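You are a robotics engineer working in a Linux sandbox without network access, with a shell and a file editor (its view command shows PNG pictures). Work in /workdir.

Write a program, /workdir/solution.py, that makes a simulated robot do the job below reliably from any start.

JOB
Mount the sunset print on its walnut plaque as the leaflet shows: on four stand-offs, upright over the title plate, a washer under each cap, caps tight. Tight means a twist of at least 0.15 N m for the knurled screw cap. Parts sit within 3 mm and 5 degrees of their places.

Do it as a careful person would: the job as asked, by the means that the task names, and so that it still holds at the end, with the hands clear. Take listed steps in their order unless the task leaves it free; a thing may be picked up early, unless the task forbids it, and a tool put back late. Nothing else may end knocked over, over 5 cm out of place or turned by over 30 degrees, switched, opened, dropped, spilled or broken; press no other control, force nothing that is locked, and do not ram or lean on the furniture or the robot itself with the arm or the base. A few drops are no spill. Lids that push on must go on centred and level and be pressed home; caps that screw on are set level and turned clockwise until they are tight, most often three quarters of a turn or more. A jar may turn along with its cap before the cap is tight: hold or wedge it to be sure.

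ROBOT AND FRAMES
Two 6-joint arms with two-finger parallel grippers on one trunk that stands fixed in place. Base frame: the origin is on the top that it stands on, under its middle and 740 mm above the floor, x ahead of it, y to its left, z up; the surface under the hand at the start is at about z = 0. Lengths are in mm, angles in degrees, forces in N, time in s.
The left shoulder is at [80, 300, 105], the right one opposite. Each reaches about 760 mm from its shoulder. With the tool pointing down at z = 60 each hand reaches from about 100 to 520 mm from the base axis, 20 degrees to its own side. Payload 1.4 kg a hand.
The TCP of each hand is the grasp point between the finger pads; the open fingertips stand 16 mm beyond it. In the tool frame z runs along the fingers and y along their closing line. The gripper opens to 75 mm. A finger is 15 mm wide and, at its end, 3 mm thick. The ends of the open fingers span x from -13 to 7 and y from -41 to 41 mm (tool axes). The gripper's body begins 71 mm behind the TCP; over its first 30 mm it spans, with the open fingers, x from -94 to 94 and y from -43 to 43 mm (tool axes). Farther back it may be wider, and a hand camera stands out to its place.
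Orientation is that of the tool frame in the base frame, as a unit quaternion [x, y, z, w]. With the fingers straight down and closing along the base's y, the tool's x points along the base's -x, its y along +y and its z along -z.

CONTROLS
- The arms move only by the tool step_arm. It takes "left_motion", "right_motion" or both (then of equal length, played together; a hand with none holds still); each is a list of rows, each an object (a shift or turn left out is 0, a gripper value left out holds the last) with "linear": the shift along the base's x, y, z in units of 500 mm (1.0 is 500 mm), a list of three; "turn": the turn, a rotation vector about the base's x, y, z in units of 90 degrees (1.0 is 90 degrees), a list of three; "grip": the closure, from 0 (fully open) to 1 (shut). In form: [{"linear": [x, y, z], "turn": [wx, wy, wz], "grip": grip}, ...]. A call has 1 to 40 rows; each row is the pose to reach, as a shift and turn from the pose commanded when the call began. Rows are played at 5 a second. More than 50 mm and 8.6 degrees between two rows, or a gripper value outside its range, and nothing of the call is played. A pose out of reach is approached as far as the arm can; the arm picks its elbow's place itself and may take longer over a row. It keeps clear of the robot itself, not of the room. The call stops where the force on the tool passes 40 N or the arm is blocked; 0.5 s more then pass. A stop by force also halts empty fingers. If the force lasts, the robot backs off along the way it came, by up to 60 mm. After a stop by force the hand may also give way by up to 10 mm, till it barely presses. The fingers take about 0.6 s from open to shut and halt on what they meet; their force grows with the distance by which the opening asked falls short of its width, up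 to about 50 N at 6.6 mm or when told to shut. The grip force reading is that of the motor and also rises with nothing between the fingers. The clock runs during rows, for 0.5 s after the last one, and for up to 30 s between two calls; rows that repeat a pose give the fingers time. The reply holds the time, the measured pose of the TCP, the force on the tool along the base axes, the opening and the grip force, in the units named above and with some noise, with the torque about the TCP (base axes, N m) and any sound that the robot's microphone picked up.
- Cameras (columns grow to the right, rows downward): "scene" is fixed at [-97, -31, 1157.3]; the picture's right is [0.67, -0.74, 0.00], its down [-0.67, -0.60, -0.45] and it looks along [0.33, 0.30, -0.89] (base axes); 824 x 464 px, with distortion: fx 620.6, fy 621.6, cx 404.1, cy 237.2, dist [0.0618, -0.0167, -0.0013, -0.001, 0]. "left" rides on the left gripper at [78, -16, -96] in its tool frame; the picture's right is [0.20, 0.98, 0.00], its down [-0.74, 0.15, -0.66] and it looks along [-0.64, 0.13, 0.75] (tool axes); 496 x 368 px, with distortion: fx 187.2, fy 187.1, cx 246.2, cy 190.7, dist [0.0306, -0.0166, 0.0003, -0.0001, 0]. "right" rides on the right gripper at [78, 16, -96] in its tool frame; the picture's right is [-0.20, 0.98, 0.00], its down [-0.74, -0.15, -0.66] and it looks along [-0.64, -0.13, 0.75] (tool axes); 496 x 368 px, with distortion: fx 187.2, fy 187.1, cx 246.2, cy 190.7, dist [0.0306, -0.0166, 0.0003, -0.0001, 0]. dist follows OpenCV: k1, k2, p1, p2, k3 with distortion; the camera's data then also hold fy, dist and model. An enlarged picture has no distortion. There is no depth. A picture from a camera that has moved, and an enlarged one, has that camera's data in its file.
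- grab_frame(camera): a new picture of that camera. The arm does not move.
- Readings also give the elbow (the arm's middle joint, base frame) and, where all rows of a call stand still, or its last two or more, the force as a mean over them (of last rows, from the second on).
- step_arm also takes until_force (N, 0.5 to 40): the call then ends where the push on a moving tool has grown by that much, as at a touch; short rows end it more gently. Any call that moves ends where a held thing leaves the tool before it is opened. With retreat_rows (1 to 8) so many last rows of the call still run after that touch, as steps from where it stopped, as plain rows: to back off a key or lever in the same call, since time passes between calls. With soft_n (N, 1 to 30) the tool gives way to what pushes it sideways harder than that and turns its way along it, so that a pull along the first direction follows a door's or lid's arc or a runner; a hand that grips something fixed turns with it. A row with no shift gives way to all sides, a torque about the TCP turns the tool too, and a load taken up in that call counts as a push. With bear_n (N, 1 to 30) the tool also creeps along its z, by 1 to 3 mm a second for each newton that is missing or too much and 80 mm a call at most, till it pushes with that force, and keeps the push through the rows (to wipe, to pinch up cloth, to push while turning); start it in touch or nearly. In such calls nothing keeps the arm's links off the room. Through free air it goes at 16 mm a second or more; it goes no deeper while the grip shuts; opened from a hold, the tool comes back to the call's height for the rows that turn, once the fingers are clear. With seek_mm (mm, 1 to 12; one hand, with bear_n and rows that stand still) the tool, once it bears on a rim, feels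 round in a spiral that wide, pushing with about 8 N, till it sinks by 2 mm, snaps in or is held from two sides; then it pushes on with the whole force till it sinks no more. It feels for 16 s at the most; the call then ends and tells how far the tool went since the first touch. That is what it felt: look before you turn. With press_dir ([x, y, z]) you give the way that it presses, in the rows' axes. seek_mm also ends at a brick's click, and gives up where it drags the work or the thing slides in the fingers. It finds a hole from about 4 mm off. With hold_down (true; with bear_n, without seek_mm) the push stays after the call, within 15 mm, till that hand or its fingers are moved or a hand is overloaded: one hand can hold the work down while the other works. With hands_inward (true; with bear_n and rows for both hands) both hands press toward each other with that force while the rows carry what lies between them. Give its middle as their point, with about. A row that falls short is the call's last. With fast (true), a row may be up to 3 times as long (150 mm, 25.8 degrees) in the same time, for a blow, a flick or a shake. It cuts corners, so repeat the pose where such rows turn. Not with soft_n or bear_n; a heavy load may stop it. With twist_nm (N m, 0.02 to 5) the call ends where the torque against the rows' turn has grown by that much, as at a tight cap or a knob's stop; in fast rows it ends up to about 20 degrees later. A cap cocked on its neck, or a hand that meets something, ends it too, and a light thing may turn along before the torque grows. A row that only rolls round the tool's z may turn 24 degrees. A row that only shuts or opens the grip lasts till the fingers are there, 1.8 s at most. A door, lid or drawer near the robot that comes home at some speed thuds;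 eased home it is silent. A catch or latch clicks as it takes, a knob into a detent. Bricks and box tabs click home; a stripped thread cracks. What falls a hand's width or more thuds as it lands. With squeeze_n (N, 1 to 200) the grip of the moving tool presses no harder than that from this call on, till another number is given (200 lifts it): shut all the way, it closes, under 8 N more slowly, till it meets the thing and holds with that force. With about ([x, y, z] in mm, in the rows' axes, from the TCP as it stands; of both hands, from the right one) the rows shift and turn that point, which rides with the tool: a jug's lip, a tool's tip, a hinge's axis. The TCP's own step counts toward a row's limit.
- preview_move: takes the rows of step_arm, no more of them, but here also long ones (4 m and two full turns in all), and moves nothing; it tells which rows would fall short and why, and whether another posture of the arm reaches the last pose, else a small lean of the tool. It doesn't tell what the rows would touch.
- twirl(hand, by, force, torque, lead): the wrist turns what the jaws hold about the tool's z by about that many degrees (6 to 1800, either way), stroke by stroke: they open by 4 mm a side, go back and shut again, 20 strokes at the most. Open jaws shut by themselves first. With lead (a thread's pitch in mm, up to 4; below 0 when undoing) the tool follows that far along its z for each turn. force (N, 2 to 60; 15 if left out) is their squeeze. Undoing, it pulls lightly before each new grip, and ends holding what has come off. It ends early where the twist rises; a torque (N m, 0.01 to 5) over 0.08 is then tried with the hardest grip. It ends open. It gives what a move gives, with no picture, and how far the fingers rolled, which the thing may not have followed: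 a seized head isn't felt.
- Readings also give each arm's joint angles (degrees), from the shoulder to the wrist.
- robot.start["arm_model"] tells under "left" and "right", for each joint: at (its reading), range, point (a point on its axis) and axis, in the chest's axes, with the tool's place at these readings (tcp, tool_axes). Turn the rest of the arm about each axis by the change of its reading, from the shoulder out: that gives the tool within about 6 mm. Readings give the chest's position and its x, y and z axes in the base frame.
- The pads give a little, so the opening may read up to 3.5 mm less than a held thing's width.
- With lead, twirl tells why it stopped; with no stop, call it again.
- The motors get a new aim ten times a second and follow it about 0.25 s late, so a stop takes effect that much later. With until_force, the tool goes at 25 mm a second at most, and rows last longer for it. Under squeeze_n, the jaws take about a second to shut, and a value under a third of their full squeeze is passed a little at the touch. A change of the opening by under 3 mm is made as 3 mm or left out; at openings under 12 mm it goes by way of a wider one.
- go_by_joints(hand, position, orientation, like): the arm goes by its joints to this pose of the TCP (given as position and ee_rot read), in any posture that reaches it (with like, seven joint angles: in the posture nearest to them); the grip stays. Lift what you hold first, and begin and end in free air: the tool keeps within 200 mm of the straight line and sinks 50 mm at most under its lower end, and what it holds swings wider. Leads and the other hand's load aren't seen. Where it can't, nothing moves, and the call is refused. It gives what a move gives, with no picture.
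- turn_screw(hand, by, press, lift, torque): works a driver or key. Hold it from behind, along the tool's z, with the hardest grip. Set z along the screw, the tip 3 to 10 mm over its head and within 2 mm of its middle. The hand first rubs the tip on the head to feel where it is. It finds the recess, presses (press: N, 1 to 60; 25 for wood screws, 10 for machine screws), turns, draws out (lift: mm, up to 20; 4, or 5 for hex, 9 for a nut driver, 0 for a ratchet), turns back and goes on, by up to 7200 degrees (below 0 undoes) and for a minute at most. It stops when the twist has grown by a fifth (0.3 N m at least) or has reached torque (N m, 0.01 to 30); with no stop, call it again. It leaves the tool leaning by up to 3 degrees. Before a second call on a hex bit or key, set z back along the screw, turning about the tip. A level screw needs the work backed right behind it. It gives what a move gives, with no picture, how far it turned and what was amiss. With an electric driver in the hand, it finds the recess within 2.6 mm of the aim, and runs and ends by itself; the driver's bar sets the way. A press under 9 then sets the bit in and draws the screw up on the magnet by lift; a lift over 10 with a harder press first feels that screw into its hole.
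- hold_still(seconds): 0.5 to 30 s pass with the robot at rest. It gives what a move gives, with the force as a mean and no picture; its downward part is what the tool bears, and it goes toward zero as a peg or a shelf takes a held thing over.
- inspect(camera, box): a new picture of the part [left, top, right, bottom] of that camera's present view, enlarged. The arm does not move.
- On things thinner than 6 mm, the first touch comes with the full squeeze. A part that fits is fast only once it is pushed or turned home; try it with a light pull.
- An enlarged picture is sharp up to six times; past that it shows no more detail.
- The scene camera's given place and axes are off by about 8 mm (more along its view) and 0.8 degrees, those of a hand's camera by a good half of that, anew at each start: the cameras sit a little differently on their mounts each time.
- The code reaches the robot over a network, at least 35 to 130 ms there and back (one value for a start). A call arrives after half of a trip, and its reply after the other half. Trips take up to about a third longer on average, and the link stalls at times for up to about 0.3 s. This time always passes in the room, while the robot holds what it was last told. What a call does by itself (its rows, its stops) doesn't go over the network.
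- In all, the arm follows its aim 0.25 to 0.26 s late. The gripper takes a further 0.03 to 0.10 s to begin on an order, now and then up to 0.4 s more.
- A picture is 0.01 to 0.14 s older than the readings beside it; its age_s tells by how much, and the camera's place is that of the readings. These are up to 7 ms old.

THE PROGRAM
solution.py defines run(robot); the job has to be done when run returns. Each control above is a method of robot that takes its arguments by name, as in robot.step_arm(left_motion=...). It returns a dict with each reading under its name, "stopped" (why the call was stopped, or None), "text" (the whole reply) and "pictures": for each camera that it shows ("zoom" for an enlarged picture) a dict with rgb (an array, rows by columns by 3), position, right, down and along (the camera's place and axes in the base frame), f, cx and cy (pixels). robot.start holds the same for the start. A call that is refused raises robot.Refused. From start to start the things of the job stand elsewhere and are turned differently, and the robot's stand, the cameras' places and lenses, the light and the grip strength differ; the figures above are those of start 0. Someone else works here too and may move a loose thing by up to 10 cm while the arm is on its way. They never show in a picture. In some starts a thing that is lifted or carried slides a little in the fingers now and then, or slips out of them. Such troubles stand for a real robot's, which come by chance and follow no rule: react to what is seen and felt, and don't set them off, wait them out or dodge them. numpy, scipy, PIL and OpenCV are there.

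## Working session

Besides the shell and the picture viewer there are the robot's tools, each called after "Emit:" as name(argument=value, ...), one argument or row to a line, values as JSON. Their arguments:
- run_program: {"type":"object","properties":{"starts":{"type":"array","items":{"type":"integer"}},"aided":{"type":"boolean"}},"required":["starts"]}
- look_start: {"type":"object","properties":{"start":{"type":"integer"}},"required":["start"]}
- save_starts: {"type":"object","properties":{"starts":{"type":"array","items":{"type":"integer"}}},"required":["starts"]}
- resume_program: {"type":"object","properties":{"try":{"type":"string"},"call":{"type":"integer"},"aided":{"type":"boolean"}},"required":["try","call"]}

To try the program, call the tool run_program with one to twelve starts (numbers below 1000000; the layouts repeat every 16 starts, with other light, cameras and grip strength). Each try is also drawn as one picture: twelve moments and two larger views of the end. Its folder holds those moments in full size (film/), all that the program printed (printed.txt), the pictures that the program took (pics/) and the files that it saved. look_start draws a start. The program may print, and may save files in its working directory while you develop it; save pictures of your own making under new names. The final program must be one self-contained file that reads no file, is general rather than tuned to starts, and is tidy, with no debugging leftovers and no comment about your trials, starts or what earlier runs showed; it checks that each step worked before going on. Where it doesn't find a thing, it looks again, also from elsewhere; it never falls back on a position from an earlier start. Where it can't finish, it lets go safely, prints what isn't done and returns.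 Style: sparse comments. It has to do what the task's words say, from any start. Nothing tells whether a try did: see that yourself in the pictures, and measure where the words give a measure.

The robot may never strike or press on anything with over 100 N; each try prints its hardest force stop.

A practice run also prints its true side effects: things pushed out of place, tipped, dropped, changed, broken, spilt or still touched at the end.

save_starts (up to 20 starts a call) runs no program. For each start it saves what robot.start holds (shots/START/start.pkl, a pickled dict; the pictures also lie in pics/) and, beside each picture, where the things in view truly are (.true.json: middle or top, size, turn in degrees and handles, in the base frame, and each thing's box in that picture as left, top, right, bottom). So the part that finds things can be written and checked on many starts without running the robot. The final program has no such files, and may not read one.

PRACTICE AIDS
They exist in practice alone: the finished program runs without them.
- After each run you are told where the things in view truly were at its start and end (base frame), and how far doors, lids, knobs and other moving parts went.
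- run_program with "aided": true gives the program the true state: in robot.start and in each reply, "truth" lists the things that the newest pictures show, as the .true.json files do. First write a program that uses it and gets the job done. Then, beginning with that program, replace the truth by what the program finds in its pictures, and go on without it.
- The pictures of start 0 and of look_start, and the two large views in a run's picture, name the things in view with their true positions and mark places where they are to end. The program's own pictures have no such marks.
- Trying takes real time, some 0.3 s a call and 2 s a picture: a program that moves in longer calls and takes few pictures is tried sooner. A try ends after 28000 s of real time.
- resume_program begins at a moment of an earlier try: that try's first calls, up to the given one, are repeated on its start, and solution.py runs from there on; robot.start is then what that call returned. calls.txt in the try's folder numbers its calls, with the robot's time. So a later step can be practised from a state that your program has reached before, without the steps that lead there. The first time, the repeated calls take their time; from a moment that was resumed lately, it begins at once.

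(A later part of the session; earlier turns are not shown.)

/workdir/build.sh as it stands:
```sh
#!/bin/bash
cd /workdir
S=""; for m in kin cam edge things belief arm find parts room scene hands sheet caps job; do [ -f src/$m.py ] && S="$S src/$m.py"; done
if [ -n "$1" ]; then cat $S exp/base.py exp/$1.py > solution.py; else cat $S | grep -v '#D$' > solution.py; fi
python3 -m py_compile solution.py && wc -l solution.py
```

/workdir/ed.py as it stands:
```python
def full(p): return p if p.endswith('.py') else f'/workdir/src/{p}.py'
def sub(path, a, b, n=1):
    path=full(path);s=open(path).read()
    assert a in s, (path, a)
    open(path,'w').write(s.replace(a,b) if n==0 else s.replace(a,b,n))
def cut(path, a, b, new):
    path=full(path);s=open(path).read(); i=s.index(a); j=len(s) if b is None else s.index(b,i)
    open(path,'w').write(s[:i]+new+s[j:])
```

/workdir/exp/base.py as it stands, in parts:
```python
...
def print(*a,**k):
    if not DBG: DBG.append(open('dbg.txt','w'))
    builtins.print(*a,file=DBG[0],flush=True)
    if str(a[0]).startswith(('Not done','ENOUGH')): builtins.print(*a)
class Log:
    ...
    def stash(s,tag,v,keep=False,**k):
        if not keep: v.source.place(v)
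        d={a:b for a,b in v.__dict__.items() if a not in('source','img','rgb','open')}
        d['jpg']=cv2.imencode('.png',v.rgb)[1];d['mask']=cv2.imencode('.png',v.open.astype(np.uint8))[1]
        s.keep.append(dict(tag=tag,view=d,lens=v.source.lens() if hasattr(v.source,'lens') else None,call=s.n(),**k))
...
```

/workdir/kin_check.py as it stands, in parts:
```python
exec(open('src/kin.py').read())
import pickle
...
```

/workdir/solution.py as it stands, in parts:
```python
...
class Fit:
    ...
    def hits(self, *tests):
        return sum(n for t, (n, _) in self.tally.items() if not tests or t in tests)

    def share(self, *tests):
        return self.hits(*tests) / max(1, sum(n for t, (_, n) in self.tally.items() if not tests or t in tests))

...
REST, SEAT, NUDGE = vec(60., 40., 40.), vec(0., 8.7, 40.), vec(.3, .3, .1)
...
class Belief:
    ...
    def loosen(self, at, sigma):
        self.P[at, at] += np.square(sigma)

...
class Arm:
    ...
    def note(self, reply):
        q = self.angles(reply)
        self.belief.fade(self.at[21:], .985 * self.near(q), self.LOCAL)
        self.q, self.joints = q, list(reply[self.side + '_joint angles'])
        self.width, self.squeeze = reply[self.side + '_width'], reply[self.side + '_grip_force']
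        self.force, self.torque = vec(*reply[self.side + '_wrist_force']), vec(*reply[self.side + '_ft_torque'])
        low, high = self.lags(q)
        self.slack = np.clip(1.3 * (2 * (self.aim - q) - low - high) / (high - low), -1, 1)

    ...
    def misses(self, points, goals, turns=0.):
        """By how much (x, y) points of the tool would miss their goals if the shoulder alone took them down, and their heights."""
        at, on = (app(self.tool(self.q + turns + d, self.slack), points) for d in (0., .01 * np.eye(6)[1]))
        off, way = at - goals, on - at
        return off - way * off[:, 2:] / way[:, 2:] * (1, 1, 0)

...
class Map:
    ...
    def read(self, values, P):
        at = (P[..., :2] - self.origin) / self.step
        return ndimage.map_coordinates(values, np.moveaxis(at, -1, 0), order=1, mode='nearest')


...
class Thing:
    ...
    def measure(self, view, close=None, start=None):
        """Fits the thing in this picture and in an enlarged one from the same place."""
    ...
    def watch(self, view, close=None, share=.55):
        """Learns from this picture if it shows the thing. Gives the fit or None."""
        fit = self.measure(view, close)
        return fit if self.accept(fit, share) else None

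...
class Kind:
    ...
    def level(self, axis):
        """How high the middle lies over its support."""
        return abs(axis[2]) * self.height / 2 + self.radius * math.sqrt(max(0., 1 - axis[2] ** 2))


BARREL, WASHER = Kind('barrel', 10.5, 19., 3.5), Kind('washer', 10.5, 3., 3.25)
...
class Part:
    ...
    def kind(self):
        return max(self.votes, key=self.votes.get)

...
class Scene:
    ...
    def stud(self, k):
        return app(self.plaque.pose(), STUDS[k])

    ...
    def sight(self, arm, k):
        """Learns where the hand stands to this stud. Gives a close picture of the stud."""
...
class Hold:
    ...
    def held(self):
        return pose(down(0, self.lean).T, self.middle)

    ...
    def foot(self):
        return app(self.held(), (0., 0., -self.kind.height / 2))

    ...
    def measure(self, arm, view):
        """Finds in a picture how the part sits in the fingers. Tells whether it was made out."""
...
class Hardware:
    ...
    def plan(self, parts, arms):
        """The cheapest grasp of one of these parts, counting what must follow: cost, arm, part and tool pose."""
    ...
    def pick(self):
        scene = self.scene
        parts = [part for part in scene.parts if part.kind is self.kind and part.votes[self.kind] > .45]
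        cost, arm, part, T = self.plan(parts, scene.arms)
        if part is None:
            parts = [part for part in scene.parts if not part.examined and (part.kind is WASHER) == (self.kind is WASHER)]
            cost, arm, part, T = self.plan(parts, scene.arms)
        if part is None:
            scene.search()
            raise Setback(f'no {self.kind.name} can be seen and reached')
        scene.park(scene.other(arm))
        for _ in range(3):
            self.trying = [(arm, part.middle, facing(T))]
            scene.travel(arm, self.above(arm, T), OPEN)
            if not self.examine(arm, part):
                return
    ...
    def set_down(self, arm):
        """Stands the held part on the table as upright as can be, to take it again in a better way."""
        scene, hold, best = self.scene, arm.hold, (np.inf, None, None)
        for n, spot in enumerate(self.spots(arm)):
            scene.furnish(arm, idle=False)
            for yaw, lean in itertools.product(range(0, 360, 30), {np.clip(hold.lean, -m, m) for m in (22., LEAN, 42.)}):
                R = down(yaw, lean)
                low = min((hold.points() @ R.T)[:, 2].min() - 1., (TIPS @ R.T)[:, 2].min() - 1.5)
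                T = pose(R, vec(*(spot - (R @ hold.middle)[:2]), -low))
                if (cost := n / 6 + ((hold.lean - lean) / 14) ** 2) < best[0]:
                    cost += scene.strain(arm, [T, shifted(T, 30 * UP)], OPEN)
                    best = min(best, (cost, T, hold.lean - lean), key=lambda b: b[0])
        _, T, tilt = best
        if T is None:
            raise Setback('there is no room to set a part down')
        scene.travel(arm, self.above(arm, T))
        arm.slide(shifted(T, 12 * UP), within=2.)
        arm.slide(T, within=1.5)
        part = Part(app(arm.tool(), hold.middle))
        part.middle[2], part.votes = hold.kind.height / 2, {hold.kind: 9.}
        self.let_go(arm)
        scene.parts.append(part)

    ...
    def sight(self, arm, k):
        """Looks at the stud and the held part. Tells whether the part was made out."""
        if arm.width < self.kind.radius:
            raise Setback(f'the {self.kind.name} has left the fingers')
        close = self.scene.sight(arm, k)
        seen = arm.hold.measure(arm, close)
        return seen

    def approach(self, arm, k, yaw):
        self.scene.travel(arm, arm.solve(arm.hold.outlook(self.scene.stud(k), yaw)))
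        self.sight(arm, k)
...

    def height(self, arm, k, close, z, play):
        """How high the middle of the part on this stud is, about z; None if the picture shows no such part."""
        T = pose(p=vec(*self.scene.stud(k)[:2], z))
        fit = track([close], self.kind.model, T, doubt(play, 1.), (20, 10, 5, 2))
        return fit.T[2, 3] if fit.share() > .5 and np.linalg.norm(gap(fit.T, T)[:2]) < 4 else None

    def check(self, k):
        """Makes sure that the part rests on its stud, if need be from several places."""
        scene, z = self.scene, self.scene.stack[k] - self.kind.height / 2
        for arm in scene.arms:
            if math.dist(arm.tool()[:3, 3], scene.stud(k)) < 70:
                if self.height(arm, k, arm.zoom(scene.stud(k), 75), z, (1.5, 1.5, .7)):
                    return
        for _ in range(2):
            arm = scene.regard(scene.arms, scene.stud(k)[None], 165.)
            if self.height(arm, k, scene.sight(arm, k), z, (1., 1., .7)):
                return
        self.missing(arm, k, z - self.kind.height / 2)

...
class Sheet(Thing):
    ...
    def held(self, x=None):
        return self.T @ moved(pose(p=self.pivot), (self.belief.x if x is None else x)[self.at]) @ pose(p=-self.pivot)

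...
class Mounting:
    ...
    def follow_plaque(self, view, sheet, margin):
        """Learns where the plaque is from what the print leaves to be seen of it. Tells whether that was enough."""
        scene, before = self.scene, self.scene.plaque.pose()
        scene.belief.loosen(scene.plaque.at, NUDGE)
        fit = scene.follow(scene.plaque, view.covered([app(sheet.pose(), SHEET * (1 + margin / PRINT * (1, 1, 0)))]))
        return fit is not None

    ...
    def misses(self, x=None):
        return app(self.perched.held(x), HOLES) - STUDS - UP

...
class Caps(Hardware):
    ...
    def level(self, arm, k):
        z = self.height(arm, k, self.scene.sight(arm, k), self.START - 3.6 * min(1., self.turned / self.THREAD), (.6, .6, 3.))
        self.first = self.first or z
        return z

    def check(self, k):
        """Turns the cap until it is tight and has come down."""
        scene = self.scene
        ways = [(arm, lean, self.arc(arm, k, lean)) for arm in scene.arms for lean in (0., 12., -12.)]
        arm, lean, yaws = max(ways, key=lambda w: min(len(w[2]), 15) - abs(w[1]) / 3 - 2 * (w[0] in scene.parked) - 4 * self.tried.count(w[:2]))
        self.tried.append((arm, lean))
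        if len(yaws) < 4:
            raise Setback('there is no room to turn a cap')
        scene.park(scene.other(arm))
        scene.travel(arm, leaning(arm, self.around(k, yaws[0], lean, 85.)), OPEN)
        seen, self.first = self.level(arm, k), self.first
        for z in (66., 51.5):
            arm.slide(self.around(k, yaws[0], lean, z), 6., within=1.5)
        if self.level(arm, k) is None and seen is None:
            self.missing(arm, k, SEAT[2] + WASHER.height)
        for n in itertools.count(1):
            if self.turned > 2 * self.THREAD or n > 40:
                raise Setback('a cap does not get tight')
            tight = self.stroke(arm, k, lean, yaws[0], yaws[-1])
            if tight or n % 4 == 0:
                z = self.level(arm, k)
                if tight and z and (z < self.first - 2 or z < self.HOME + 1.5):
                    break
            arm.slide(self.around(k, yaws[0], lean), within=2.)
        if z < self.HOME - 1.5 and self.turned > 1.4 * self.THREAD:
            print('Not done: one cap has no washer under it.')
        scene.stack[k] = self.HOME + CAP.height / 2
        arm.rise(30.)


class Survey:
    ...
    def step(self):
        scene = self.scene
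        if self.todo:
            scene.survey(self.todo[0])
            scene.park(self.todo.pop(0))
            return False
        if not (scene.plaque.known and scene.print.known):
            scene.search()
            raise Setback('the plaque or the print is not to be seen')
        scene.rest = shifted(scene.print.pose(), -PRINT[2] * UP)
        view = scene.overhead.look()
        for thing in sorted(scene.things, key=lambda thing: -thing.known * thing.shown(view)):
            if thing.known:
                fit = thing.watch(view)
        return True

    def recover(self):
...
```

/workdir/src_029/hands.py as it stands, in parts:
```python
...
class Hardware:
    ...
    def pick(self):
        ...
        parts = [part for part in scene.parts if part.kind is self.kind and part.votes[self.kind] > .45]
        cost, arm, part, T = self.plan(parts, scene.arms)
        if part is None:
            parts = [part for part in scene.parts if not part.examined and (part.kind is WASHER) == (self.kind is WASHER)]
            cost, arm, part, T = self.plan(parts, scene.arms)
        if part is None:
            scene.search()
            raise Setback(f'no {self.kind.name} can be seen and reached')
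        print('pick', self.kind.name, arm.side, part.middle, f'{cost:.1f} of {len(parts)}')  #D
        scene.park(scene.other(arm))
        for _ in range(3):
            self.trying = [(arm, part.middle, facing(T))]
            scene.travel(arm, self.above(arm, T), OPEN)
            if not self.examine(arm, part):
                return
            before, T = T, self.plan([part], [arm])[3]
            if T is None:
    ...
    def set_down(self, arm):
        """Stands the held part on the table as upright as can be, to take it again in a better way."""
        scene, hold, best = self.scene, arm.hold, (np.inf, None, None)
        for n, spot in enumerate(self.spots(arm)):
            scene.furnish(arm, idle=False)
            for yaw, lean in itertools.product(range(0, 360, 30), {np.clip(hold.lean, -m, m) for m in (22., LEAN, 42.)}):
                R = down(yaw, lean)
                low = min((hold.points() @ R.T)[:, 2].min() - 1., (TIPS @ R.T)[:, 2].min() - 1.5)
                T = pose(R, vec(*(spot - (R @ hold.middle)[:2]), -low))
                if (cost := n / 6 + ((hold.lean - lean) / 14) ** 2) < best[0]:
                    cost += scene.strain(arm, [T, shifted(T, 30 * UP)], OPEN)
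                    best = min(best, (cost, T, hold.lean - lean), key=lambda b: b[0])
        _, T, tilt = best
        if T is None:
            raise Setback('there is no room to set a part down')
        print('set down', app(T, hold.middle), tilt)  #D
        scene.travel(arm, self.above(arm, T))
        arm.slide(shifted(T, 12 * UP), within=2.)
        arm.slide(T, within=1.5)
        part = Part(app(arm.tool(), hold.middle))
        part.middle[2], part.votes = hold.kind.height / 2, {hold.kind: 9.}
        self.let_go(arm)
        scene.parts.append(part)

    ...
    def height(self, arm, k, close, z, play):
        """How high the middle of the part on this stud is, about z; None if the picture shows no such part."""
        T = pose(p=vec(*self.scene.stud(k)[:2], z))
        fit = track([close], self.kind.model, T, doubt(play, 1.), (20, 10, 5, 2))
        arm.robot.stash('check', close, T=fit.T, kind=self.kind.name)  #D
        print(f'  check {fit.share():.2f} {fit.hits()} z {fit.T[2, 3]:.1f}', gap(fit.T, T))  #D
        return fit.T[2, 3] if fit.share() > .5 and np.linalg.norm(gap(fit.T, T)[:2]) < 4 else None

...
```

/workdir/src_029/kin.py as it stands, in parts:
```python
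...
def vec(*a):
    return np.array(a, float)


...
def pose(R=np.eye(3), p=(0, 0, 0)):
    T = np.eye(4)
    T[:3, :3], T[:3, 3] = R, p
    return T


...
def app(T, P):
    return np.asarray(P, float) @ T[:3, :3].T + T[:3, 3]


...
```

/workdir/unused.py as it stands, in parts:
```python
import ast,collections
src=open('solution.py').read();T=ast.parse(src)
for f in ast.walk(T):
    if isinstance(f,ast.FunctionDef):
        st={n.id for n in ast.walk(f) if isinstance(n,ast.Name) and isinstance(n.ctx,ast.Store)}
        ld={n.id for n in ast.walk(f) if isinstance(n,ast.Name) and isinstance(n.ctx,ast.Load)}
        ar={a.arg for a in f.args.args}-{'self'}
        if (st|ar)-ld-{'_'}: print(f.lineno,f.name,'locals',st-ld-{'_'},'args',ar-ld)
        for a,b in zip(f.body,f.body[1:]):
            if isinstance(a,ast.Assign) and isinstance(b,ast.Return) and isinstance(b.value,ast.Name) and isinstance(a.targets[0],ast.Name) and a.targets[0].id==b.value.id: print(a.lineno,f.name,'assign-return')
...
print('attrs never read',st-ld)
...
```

```bash
cd /workdir && python3 - <<'EOF'
from ed import *
s=open('src/kin.py').read()
if not s.startswith('"""'):
    open('src/kin.py','w').write('''"""Mounts the sunset print on its plaque: stand-offs, print, washers, caps.

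Lengths are in mm and angles in degrees; poses are 4 x 4 matrices in the base frame.
"""
'''+s)
sub('arm',"""        self.force, self.torque = vec(*reply[self.side + '_wrist_force']), vec(*reply[self.side + '_ft_torque'])
""","""        self.torque = vec(*reply[self.side + '_ft_torque'])
        self.force = vec(*reply[self.side + '_wrist_force'])  #D
""")
sub('hands',"""        cost, arm, part, T = self.plan(parts, scene.arms)
        if part is None:
            parts = [part for part in scene.parts if not part.examined and (part.kind is WASHER) == (self.kind is WASHER)]
            cost, arm, part, T = self.plan(parts, scene.arms)
""","""        _, arm, part, T = self.plan(parts, scene.arms)
        if part is None:
            parts = [part for part in scene.parts if not part.examined and (part.kind is WASHER) == (self.kind is WASHER)]
            _, arm, part, T = self.plan(parts, scene.arms)
""")
sub('hands',"""f'{cost:.1f} of {len(parts)}')  #D""","""f'{_:.1f} of {len(parts)}')  #D""")
sub('hands',"""        scene, hold, best = self.scene, arm.hold, (np.inf, None, None)
        for n, spot""","""        scene, hold, best = self.scene, arm.hold, (np.inf, None)
        for n, spot""")
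sub('hands',"""                    best = min(best, (cost, T, hold.lean - lean), key=lambda b: b[0])
        _, T, tilt = best
        if T is None:""","""                    best = min(best, (cost, T), key=lambda b: b[0])
        if (T := best[1]) is None:""")
sub('hands',"""app(T, hold.middle), tilt)  #D""","""app(T, hold.middle), hold.lean)  #D""")
sub('hands',"""        close = self.scene.sight(arm, k)
        seen = arm.hold.measure(arm, close)
        arm.robot.stash('sight', close, H=arm.hold.held(), kind=self.kind.name, k=k, stack=list(self.scene.stack), mounted=self.scene.mounted, plaque=self.scene.plaque.pose())  #D
        print('    miss', arm.misses(arm.hold.foot()[None], self.scene.stud(k))[0])  #D
        return seen
""","""        seen = arm.hold.measure(arm, close := self.scene.sight(arm, k))  #D
        arm.robot.stash('sight', close, H=arm.hold.held(), kind=self.kind.name, k=k, stack=list(self.scene.stack), mounted=self.scene.mounted, plaque=self.scene.plaque.pose())  #D
        print('    miss', arm.misses(arm.hold.foot()[None], self.scene.stud(k))[0])  #D
        return seen  #D
        return arm.hold.measure(arm, self.scene.sight(arm, k))
""")
sub('hands',"def height(self, arm, k, close, z, play):","def height(self, k, close, z, play):")
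sub('hands',"arm.robot.stash('check', close","self.scene.robot.stash('check', close")
sub('hands',"self.height(arm, k, arm.zoom","self.height(k, arm.zoom")
sub('hands',"self.height(arm, k, scene.sight","self.height(k, scene.sight")
sub('caps',"self.height(arm, k, self.scene.sight","self.height(k, self.scene.sight")
sub('caps',"seen, self.first = self.level(arm, k), self.first","seen = self.level(arm, k)")
sub('sheet',"""        scene, before = self.scene, self.scene.plaque.pose()
        scene.belief.loosen(scene.plaque.at, NUDGE)
""","""        scene = self.scene
        before = scene.plaque.pose()  #D
        scene.belief.loosen(scene.plaque.at, NUDGE)
""")
sub('job',"""                fit = thing.watch(view)
                print('  overhead', thing.top, scene.belief.x[thing.at], fit and (round(fit.share(), 2), int(fit.hits())))  #D
""","""                thing.watch(view)
                print('  overhead', thing.top, scene.belief.x[thing.at])  #D
""")
EOF
./build.sh && python3 lint.py && python3 unused.py && grep -n "self.height(" solution.py && tail -62 solution.py && sed -n '/^class Pinch/,/^class Mounting/p' solution.py
```

```text
2742 solution.py
globals? {}
attrs? {'block_diag': 'track', 'start': '__init__', 'Refused': 'settle', 'go_by_joints': 'settle', 'equations': 'hand_faces'}
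unused ['run']
490 board_model locals set() args {'view'}
1070 model locals set() args {'view'}
1405 camera locals set() args {'view'}
1408 shake locals set() args {'view'}
attrs never read set()
longest line 145 comments ['# base shift, joint offsets, camera shift and turn, backlash, what remains near the present posture', '# with the wrist nearly folded, a sudden step would upset its other joints']
["print('Not done: one cap has no washer under it.')", 'print(f\'Not done: {", ".join(name for name, _ in stages)} ({why}).\')']
2030:                if self.height(k, arm.zoom(scene.stud(k), 75), z, (1.5, 1.5, .7)):
2034:            if self.height(k, scene.sight(arm, k), z, (1., 1., .7)):
2643:        z = self.height(k, self.scene.sight(arm, k), self.START - 3.6 * min(1., self.turned / self.THREAD), (.6, .6, 3.))
        self.scene, self.todo = scene, list(scene.arms)

    def step(self):
        scene = self.scene
        if self.todo:
            scene.survey(self.todo[0])
            scene.park(self.todo.pop(0))
            return False
        if not (scene.plaque.known and scene.print.known):
            scene.search()
            raise Setback('the plaque or the print is not to be seen')
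        scene.rest = shifted(scene.print.pose(), -PRINT[2] * UP)
        view = scene.overhead.look()
        for thing in sorted(scene.things, key=lambda thing: -thing.known * thing.shown(view)):
            if thing.known:
                thing.watch(view)
        return True

    def recover(self):
        self.scene.recover()

    def give_up(self):
        pass


def carry_out(stage, setbacks=10):
    """Runs a stage to its end. Gives the last setback if it cannot be finished."""
    trouble, last = False, 'too many tries'
    for _ in range(60):
        try:
            if trouble:
                trouble = False
                stage.recover()
            if stage.step():
                return None
        except (Setback, stage.scene.robot.Refused) as why:
            trouble, last, setbacks = True, why, setbacks - 1
            if setbacks < 0:
                break
    return last


def finish(scene, stages):
    while stages and not (why := carry_out(stages[0][1])):
        stages.pop(0)
    if stages:
        print(f'Not done: {", ".join(name for name, _ in stages)} ({why}).')
        with contextlib.suppress(Setback, scene.robot.Refused):
            stages[0][1].recover()
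        with contextlib.suppress(Setback, scene.robot.Refused):
            stages[0][1].give_up()
    for arm in scene.arms:
        with contextlib.suppress(Setback, scene.robot.Refused):
            scene.lift(arm)
            scene.park(arm)


def run(robot):
    scene = Scene(robot)
    washers = Hardware(scene, WASHER)
    finish(scene, [('finding the parts', Survey(scene)), ('the stand-offs', Hardware(scene, BARREL)),
                   ('the print', Mounting(scene)), ('the washers', washers), ('the caps', Caps(scene, washers))])
class Pinch:
    """A way to hold the print by its faces. T is the tool's pose in the print's frame; away takes the fingers off it."""

    def __init__(self, arm, edge, offset, angle, flip):
        E, z, y = pose(rz(90 * edge)), rz(angle) @ vec(1, 0, 0), UP * flip
        tip = vec(DEPTH - PRINT[edge % 2], offset, -.5)
        self.arm, self.T, self.spot = arm, E @ pose(np.c_[np.cross(y, z), y, z], tip - 16 * z), app(E, tip - 8 * z)
        self.away = next(-d * E[:3, 0] for d in range(27, 200, 3)
                         if not within(app(self.T, np.r_[FACE, PALM]) - d * E[:3, 0], PRINT, 9).any())
        self.fits = np.linalg.norm(self.away) < 40 and not within(app(self.T, PALM), PRINT, 8).any()
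        self.cost, self.snags = (angle / 50) ** 2 + (offset / 70) ** 2 + .7 * (flip != arm.chain.sign), 0


class Sheet(Thing):
    """The print as it rides on a carrier, an arm or the plaque. The belief keeps how it has shifted about a pivot."""
    weight, top = 2., 60.

    def __init__(self, at, carrier, T, pivot, sigma):
        self.belief, self.model, self.at, self.uses = carrier.belief, print_model, at, np.r_[at, carrier.at]
        self.carrier, self.T, self.pivot = carrier, T, pivot
        self.belief.reset(at, np.zeros(6), sigma)

    def held(self, x=None):
        return self.T @ moved(pose(p=self.pivot), (self.belief.x if x is None else x)[self.at]) @ pose(p=-self.pivot)

    def pose(self, x=None):
        return self.carrier.pose(x) @ self.held(x)

    def points(self):
        return app(self.held(), SHEET)

    def locate(self, view, guesses=()):
        """Learns from this picture, also trying these poses of the print. Tells whether it was found."""
        fit = max((self.measure(view, None, P) for P in (None, *guesses)), key=lambda fit: fit.hits() * fit.share())
        return self.accept(fit)


class Lie:
    """The print at P on a support of some size, over whose far edge it tips when lifted at a spot."""

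    def __init__(self, P, support=None, size=HOLES[2]):
        self.P, self.support, self.size = P, P if support is None else support, size

    def hinge(self, spot):
        """That edge, as a pose with x away from the spot; None if the print would tip over a corner."""
        middle = app(inv(self.support), self.P[:3, 3])
        way = (middle - app(inv(self.support) @ self.P, spot))[:2]
        reach = (np.sign(way) * self.size[:2] - middle[:2]) / (way + 1e-9)
        k = int(np.where(reach > 0, reach, np.inf).argmin())
        if abs(middle[:2] + way * reach[k])[1 - k] > self.size[1 - k] - 8:
            return None
        return self.support @ pose(rz(90 * k + 180 * (way[k] < 0))) @ pose(p=(self.size[k], 0, middle[2] - 1))

    def tool(self, pinch, tilt, lift=90., T=None):
        """The pose of a tool that holds the print, tipped by tilt, as T; or its edge, with the print tipped only by lift."""
        H = self.hinge(pinch.spot)
        held, now = (H @ pose(ry(a)) @ inv(H) @ self.P for a in (tilt, min(lift, tilt)))
        return shifted(held @ (pinch.T if T is None else T), app(now, pinch.spot) - app(held, pinch.spot))

    def stations(self, pinch, tilt, T=None):
        """Tool poses: holding the tipped print, round the edge of the lying one, and drawn back from that."""
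        flat = self.tool(pinch, tilt, 0., T)
        return self.tool(pinch, tilt, T=T), flat, shifted(flat, self.P[:3, :3] @ pinch.away)

    def play(self, tool):
        """How far the open fingers stay from the print's faces."""
        T = inv(self.P) @ tool
        sides = [(app(T, FACE + (0, s * GAP / 2, 0)) + .5 * UP) * (1, 1, s * np.sign(T[2, 1])) for s in (-1, 1)]
        return min(P[within(P, PRINT, 3), 2].min(initial=9.) for P in sides)


class Push:
    """A way to shove the print on the tips of the studs: the back of a finger meets its rim as the gripper opens."""
    NARROW, BACK, SPREAD = 14., vec(-2., 2.8, 10.), np.linalg.norm(HOLES[0])

    def __init__(self, edge, place):
        self.way = rz(90 * edge)[:, 0]
        self.spot = rz(90 * edge) @ vec(-PRINT[edge % 2], place * PRINT[1 - edge % 2], -.5)
        twist = np.linalg.pinv(np.c_[np.eye(2), np.cross(UP, self.spot)[:2] / self.SPREAD]) @ self.way[:2]
        self.shifts = twist[:2] + twist[2] * np.cross(UP, HOLES)[:, :2] / self.SPREAD

    def reach(self, misses):
        """How far to push so that the holes miss their studs least, and by how much that lessens the misses."""
        misses = misses[:, :2]
        d = max(0., -(misses * self.shifts).sum() / (self.shifts ** 2).sum())
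        return d, (np.linalg.norm(misses) - np.linalg.norm(misses + d * self.shifts)) / 2

    def tool(self, P, hand, lean):
        """The pose from which to push; hand tells which finger does it."""
        R = down(heading(P[:3, :3] @ self.way) - 90 * hand, lean)
        return pose(R, app(P, self.spot) - R @ ((self.BACK + (0., self.NARROW / 2 + 5., 0.)) * (1, hand, 1)))

    def opening(self, P, tool):
        """The opening at which the finger meets the rim."""
        return 2 * (abs(app(inv(tool) @ P, self.spot)[1]) - self.BACK[1])


class Mounting:
```

```bash
cd /workdir && ls runs/029_start96 | grep -v "^ck_" ; tail -22 runs/029_start96/calls.txt | cut -c1-260; ls runs/029_start96/pics | tail -8; ls runs/029_start96/film; du -sh runs; df -h /workdir | tail -1
```

```text
calls.txt
dbg.txt
film
film.png
keep.pkl
log.pkl
pics
printed.txt
solution.py
674 1193.2 s step_arm
675 1194.6 s step_arm
676 1196.2 s step_arm
677 1197.8 s step_arm
678 1199.2 s step_arm
679 1200.0 s go_by_joints
680 1202.4 s step_arm
681 1202.5 s grab_frame
682 1202.7 s inspect
683 1203.8 s step_arm
684 1205.6 s step_arm
685 1207.0 s step_arm
686 1208.1 s step_arm
687 1209.5 s step_arm
688 1211.1 s step_arm
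689 1212.5 s step_arm
690 1213.3 s go_by_joints
691 1214.9 s step_arm
692 1215.0 s grab_frame
693 1215.1 s inspect
694 1216.8 s step_arm
695 1222.3 s step_arm
740_left.json
740_left.png
741_zoom.json
741_zoom.png
751_left.json
751_left.png
752_zoom.json
752_zoom.png
00_0s.png
01_39s.png
02_86s.png
03_124s.png
04_184s.png
05_294s.png
06_416s.png
07_635s.png
08_742s.png
09_868s.png
10_1076s.png
11_1222s.png
15G	runs
/dev/vda        252G   17G   65G  21% /
```

```bash
cd /workdir && ./build.sh && rm -rf src_030 && cp -r src src_030 && cp solution.py src_030/final.py && grep -c "#D\|stash\|checkpoint\|pickle" solution.py
```

```text
2742 solution.py
0
```

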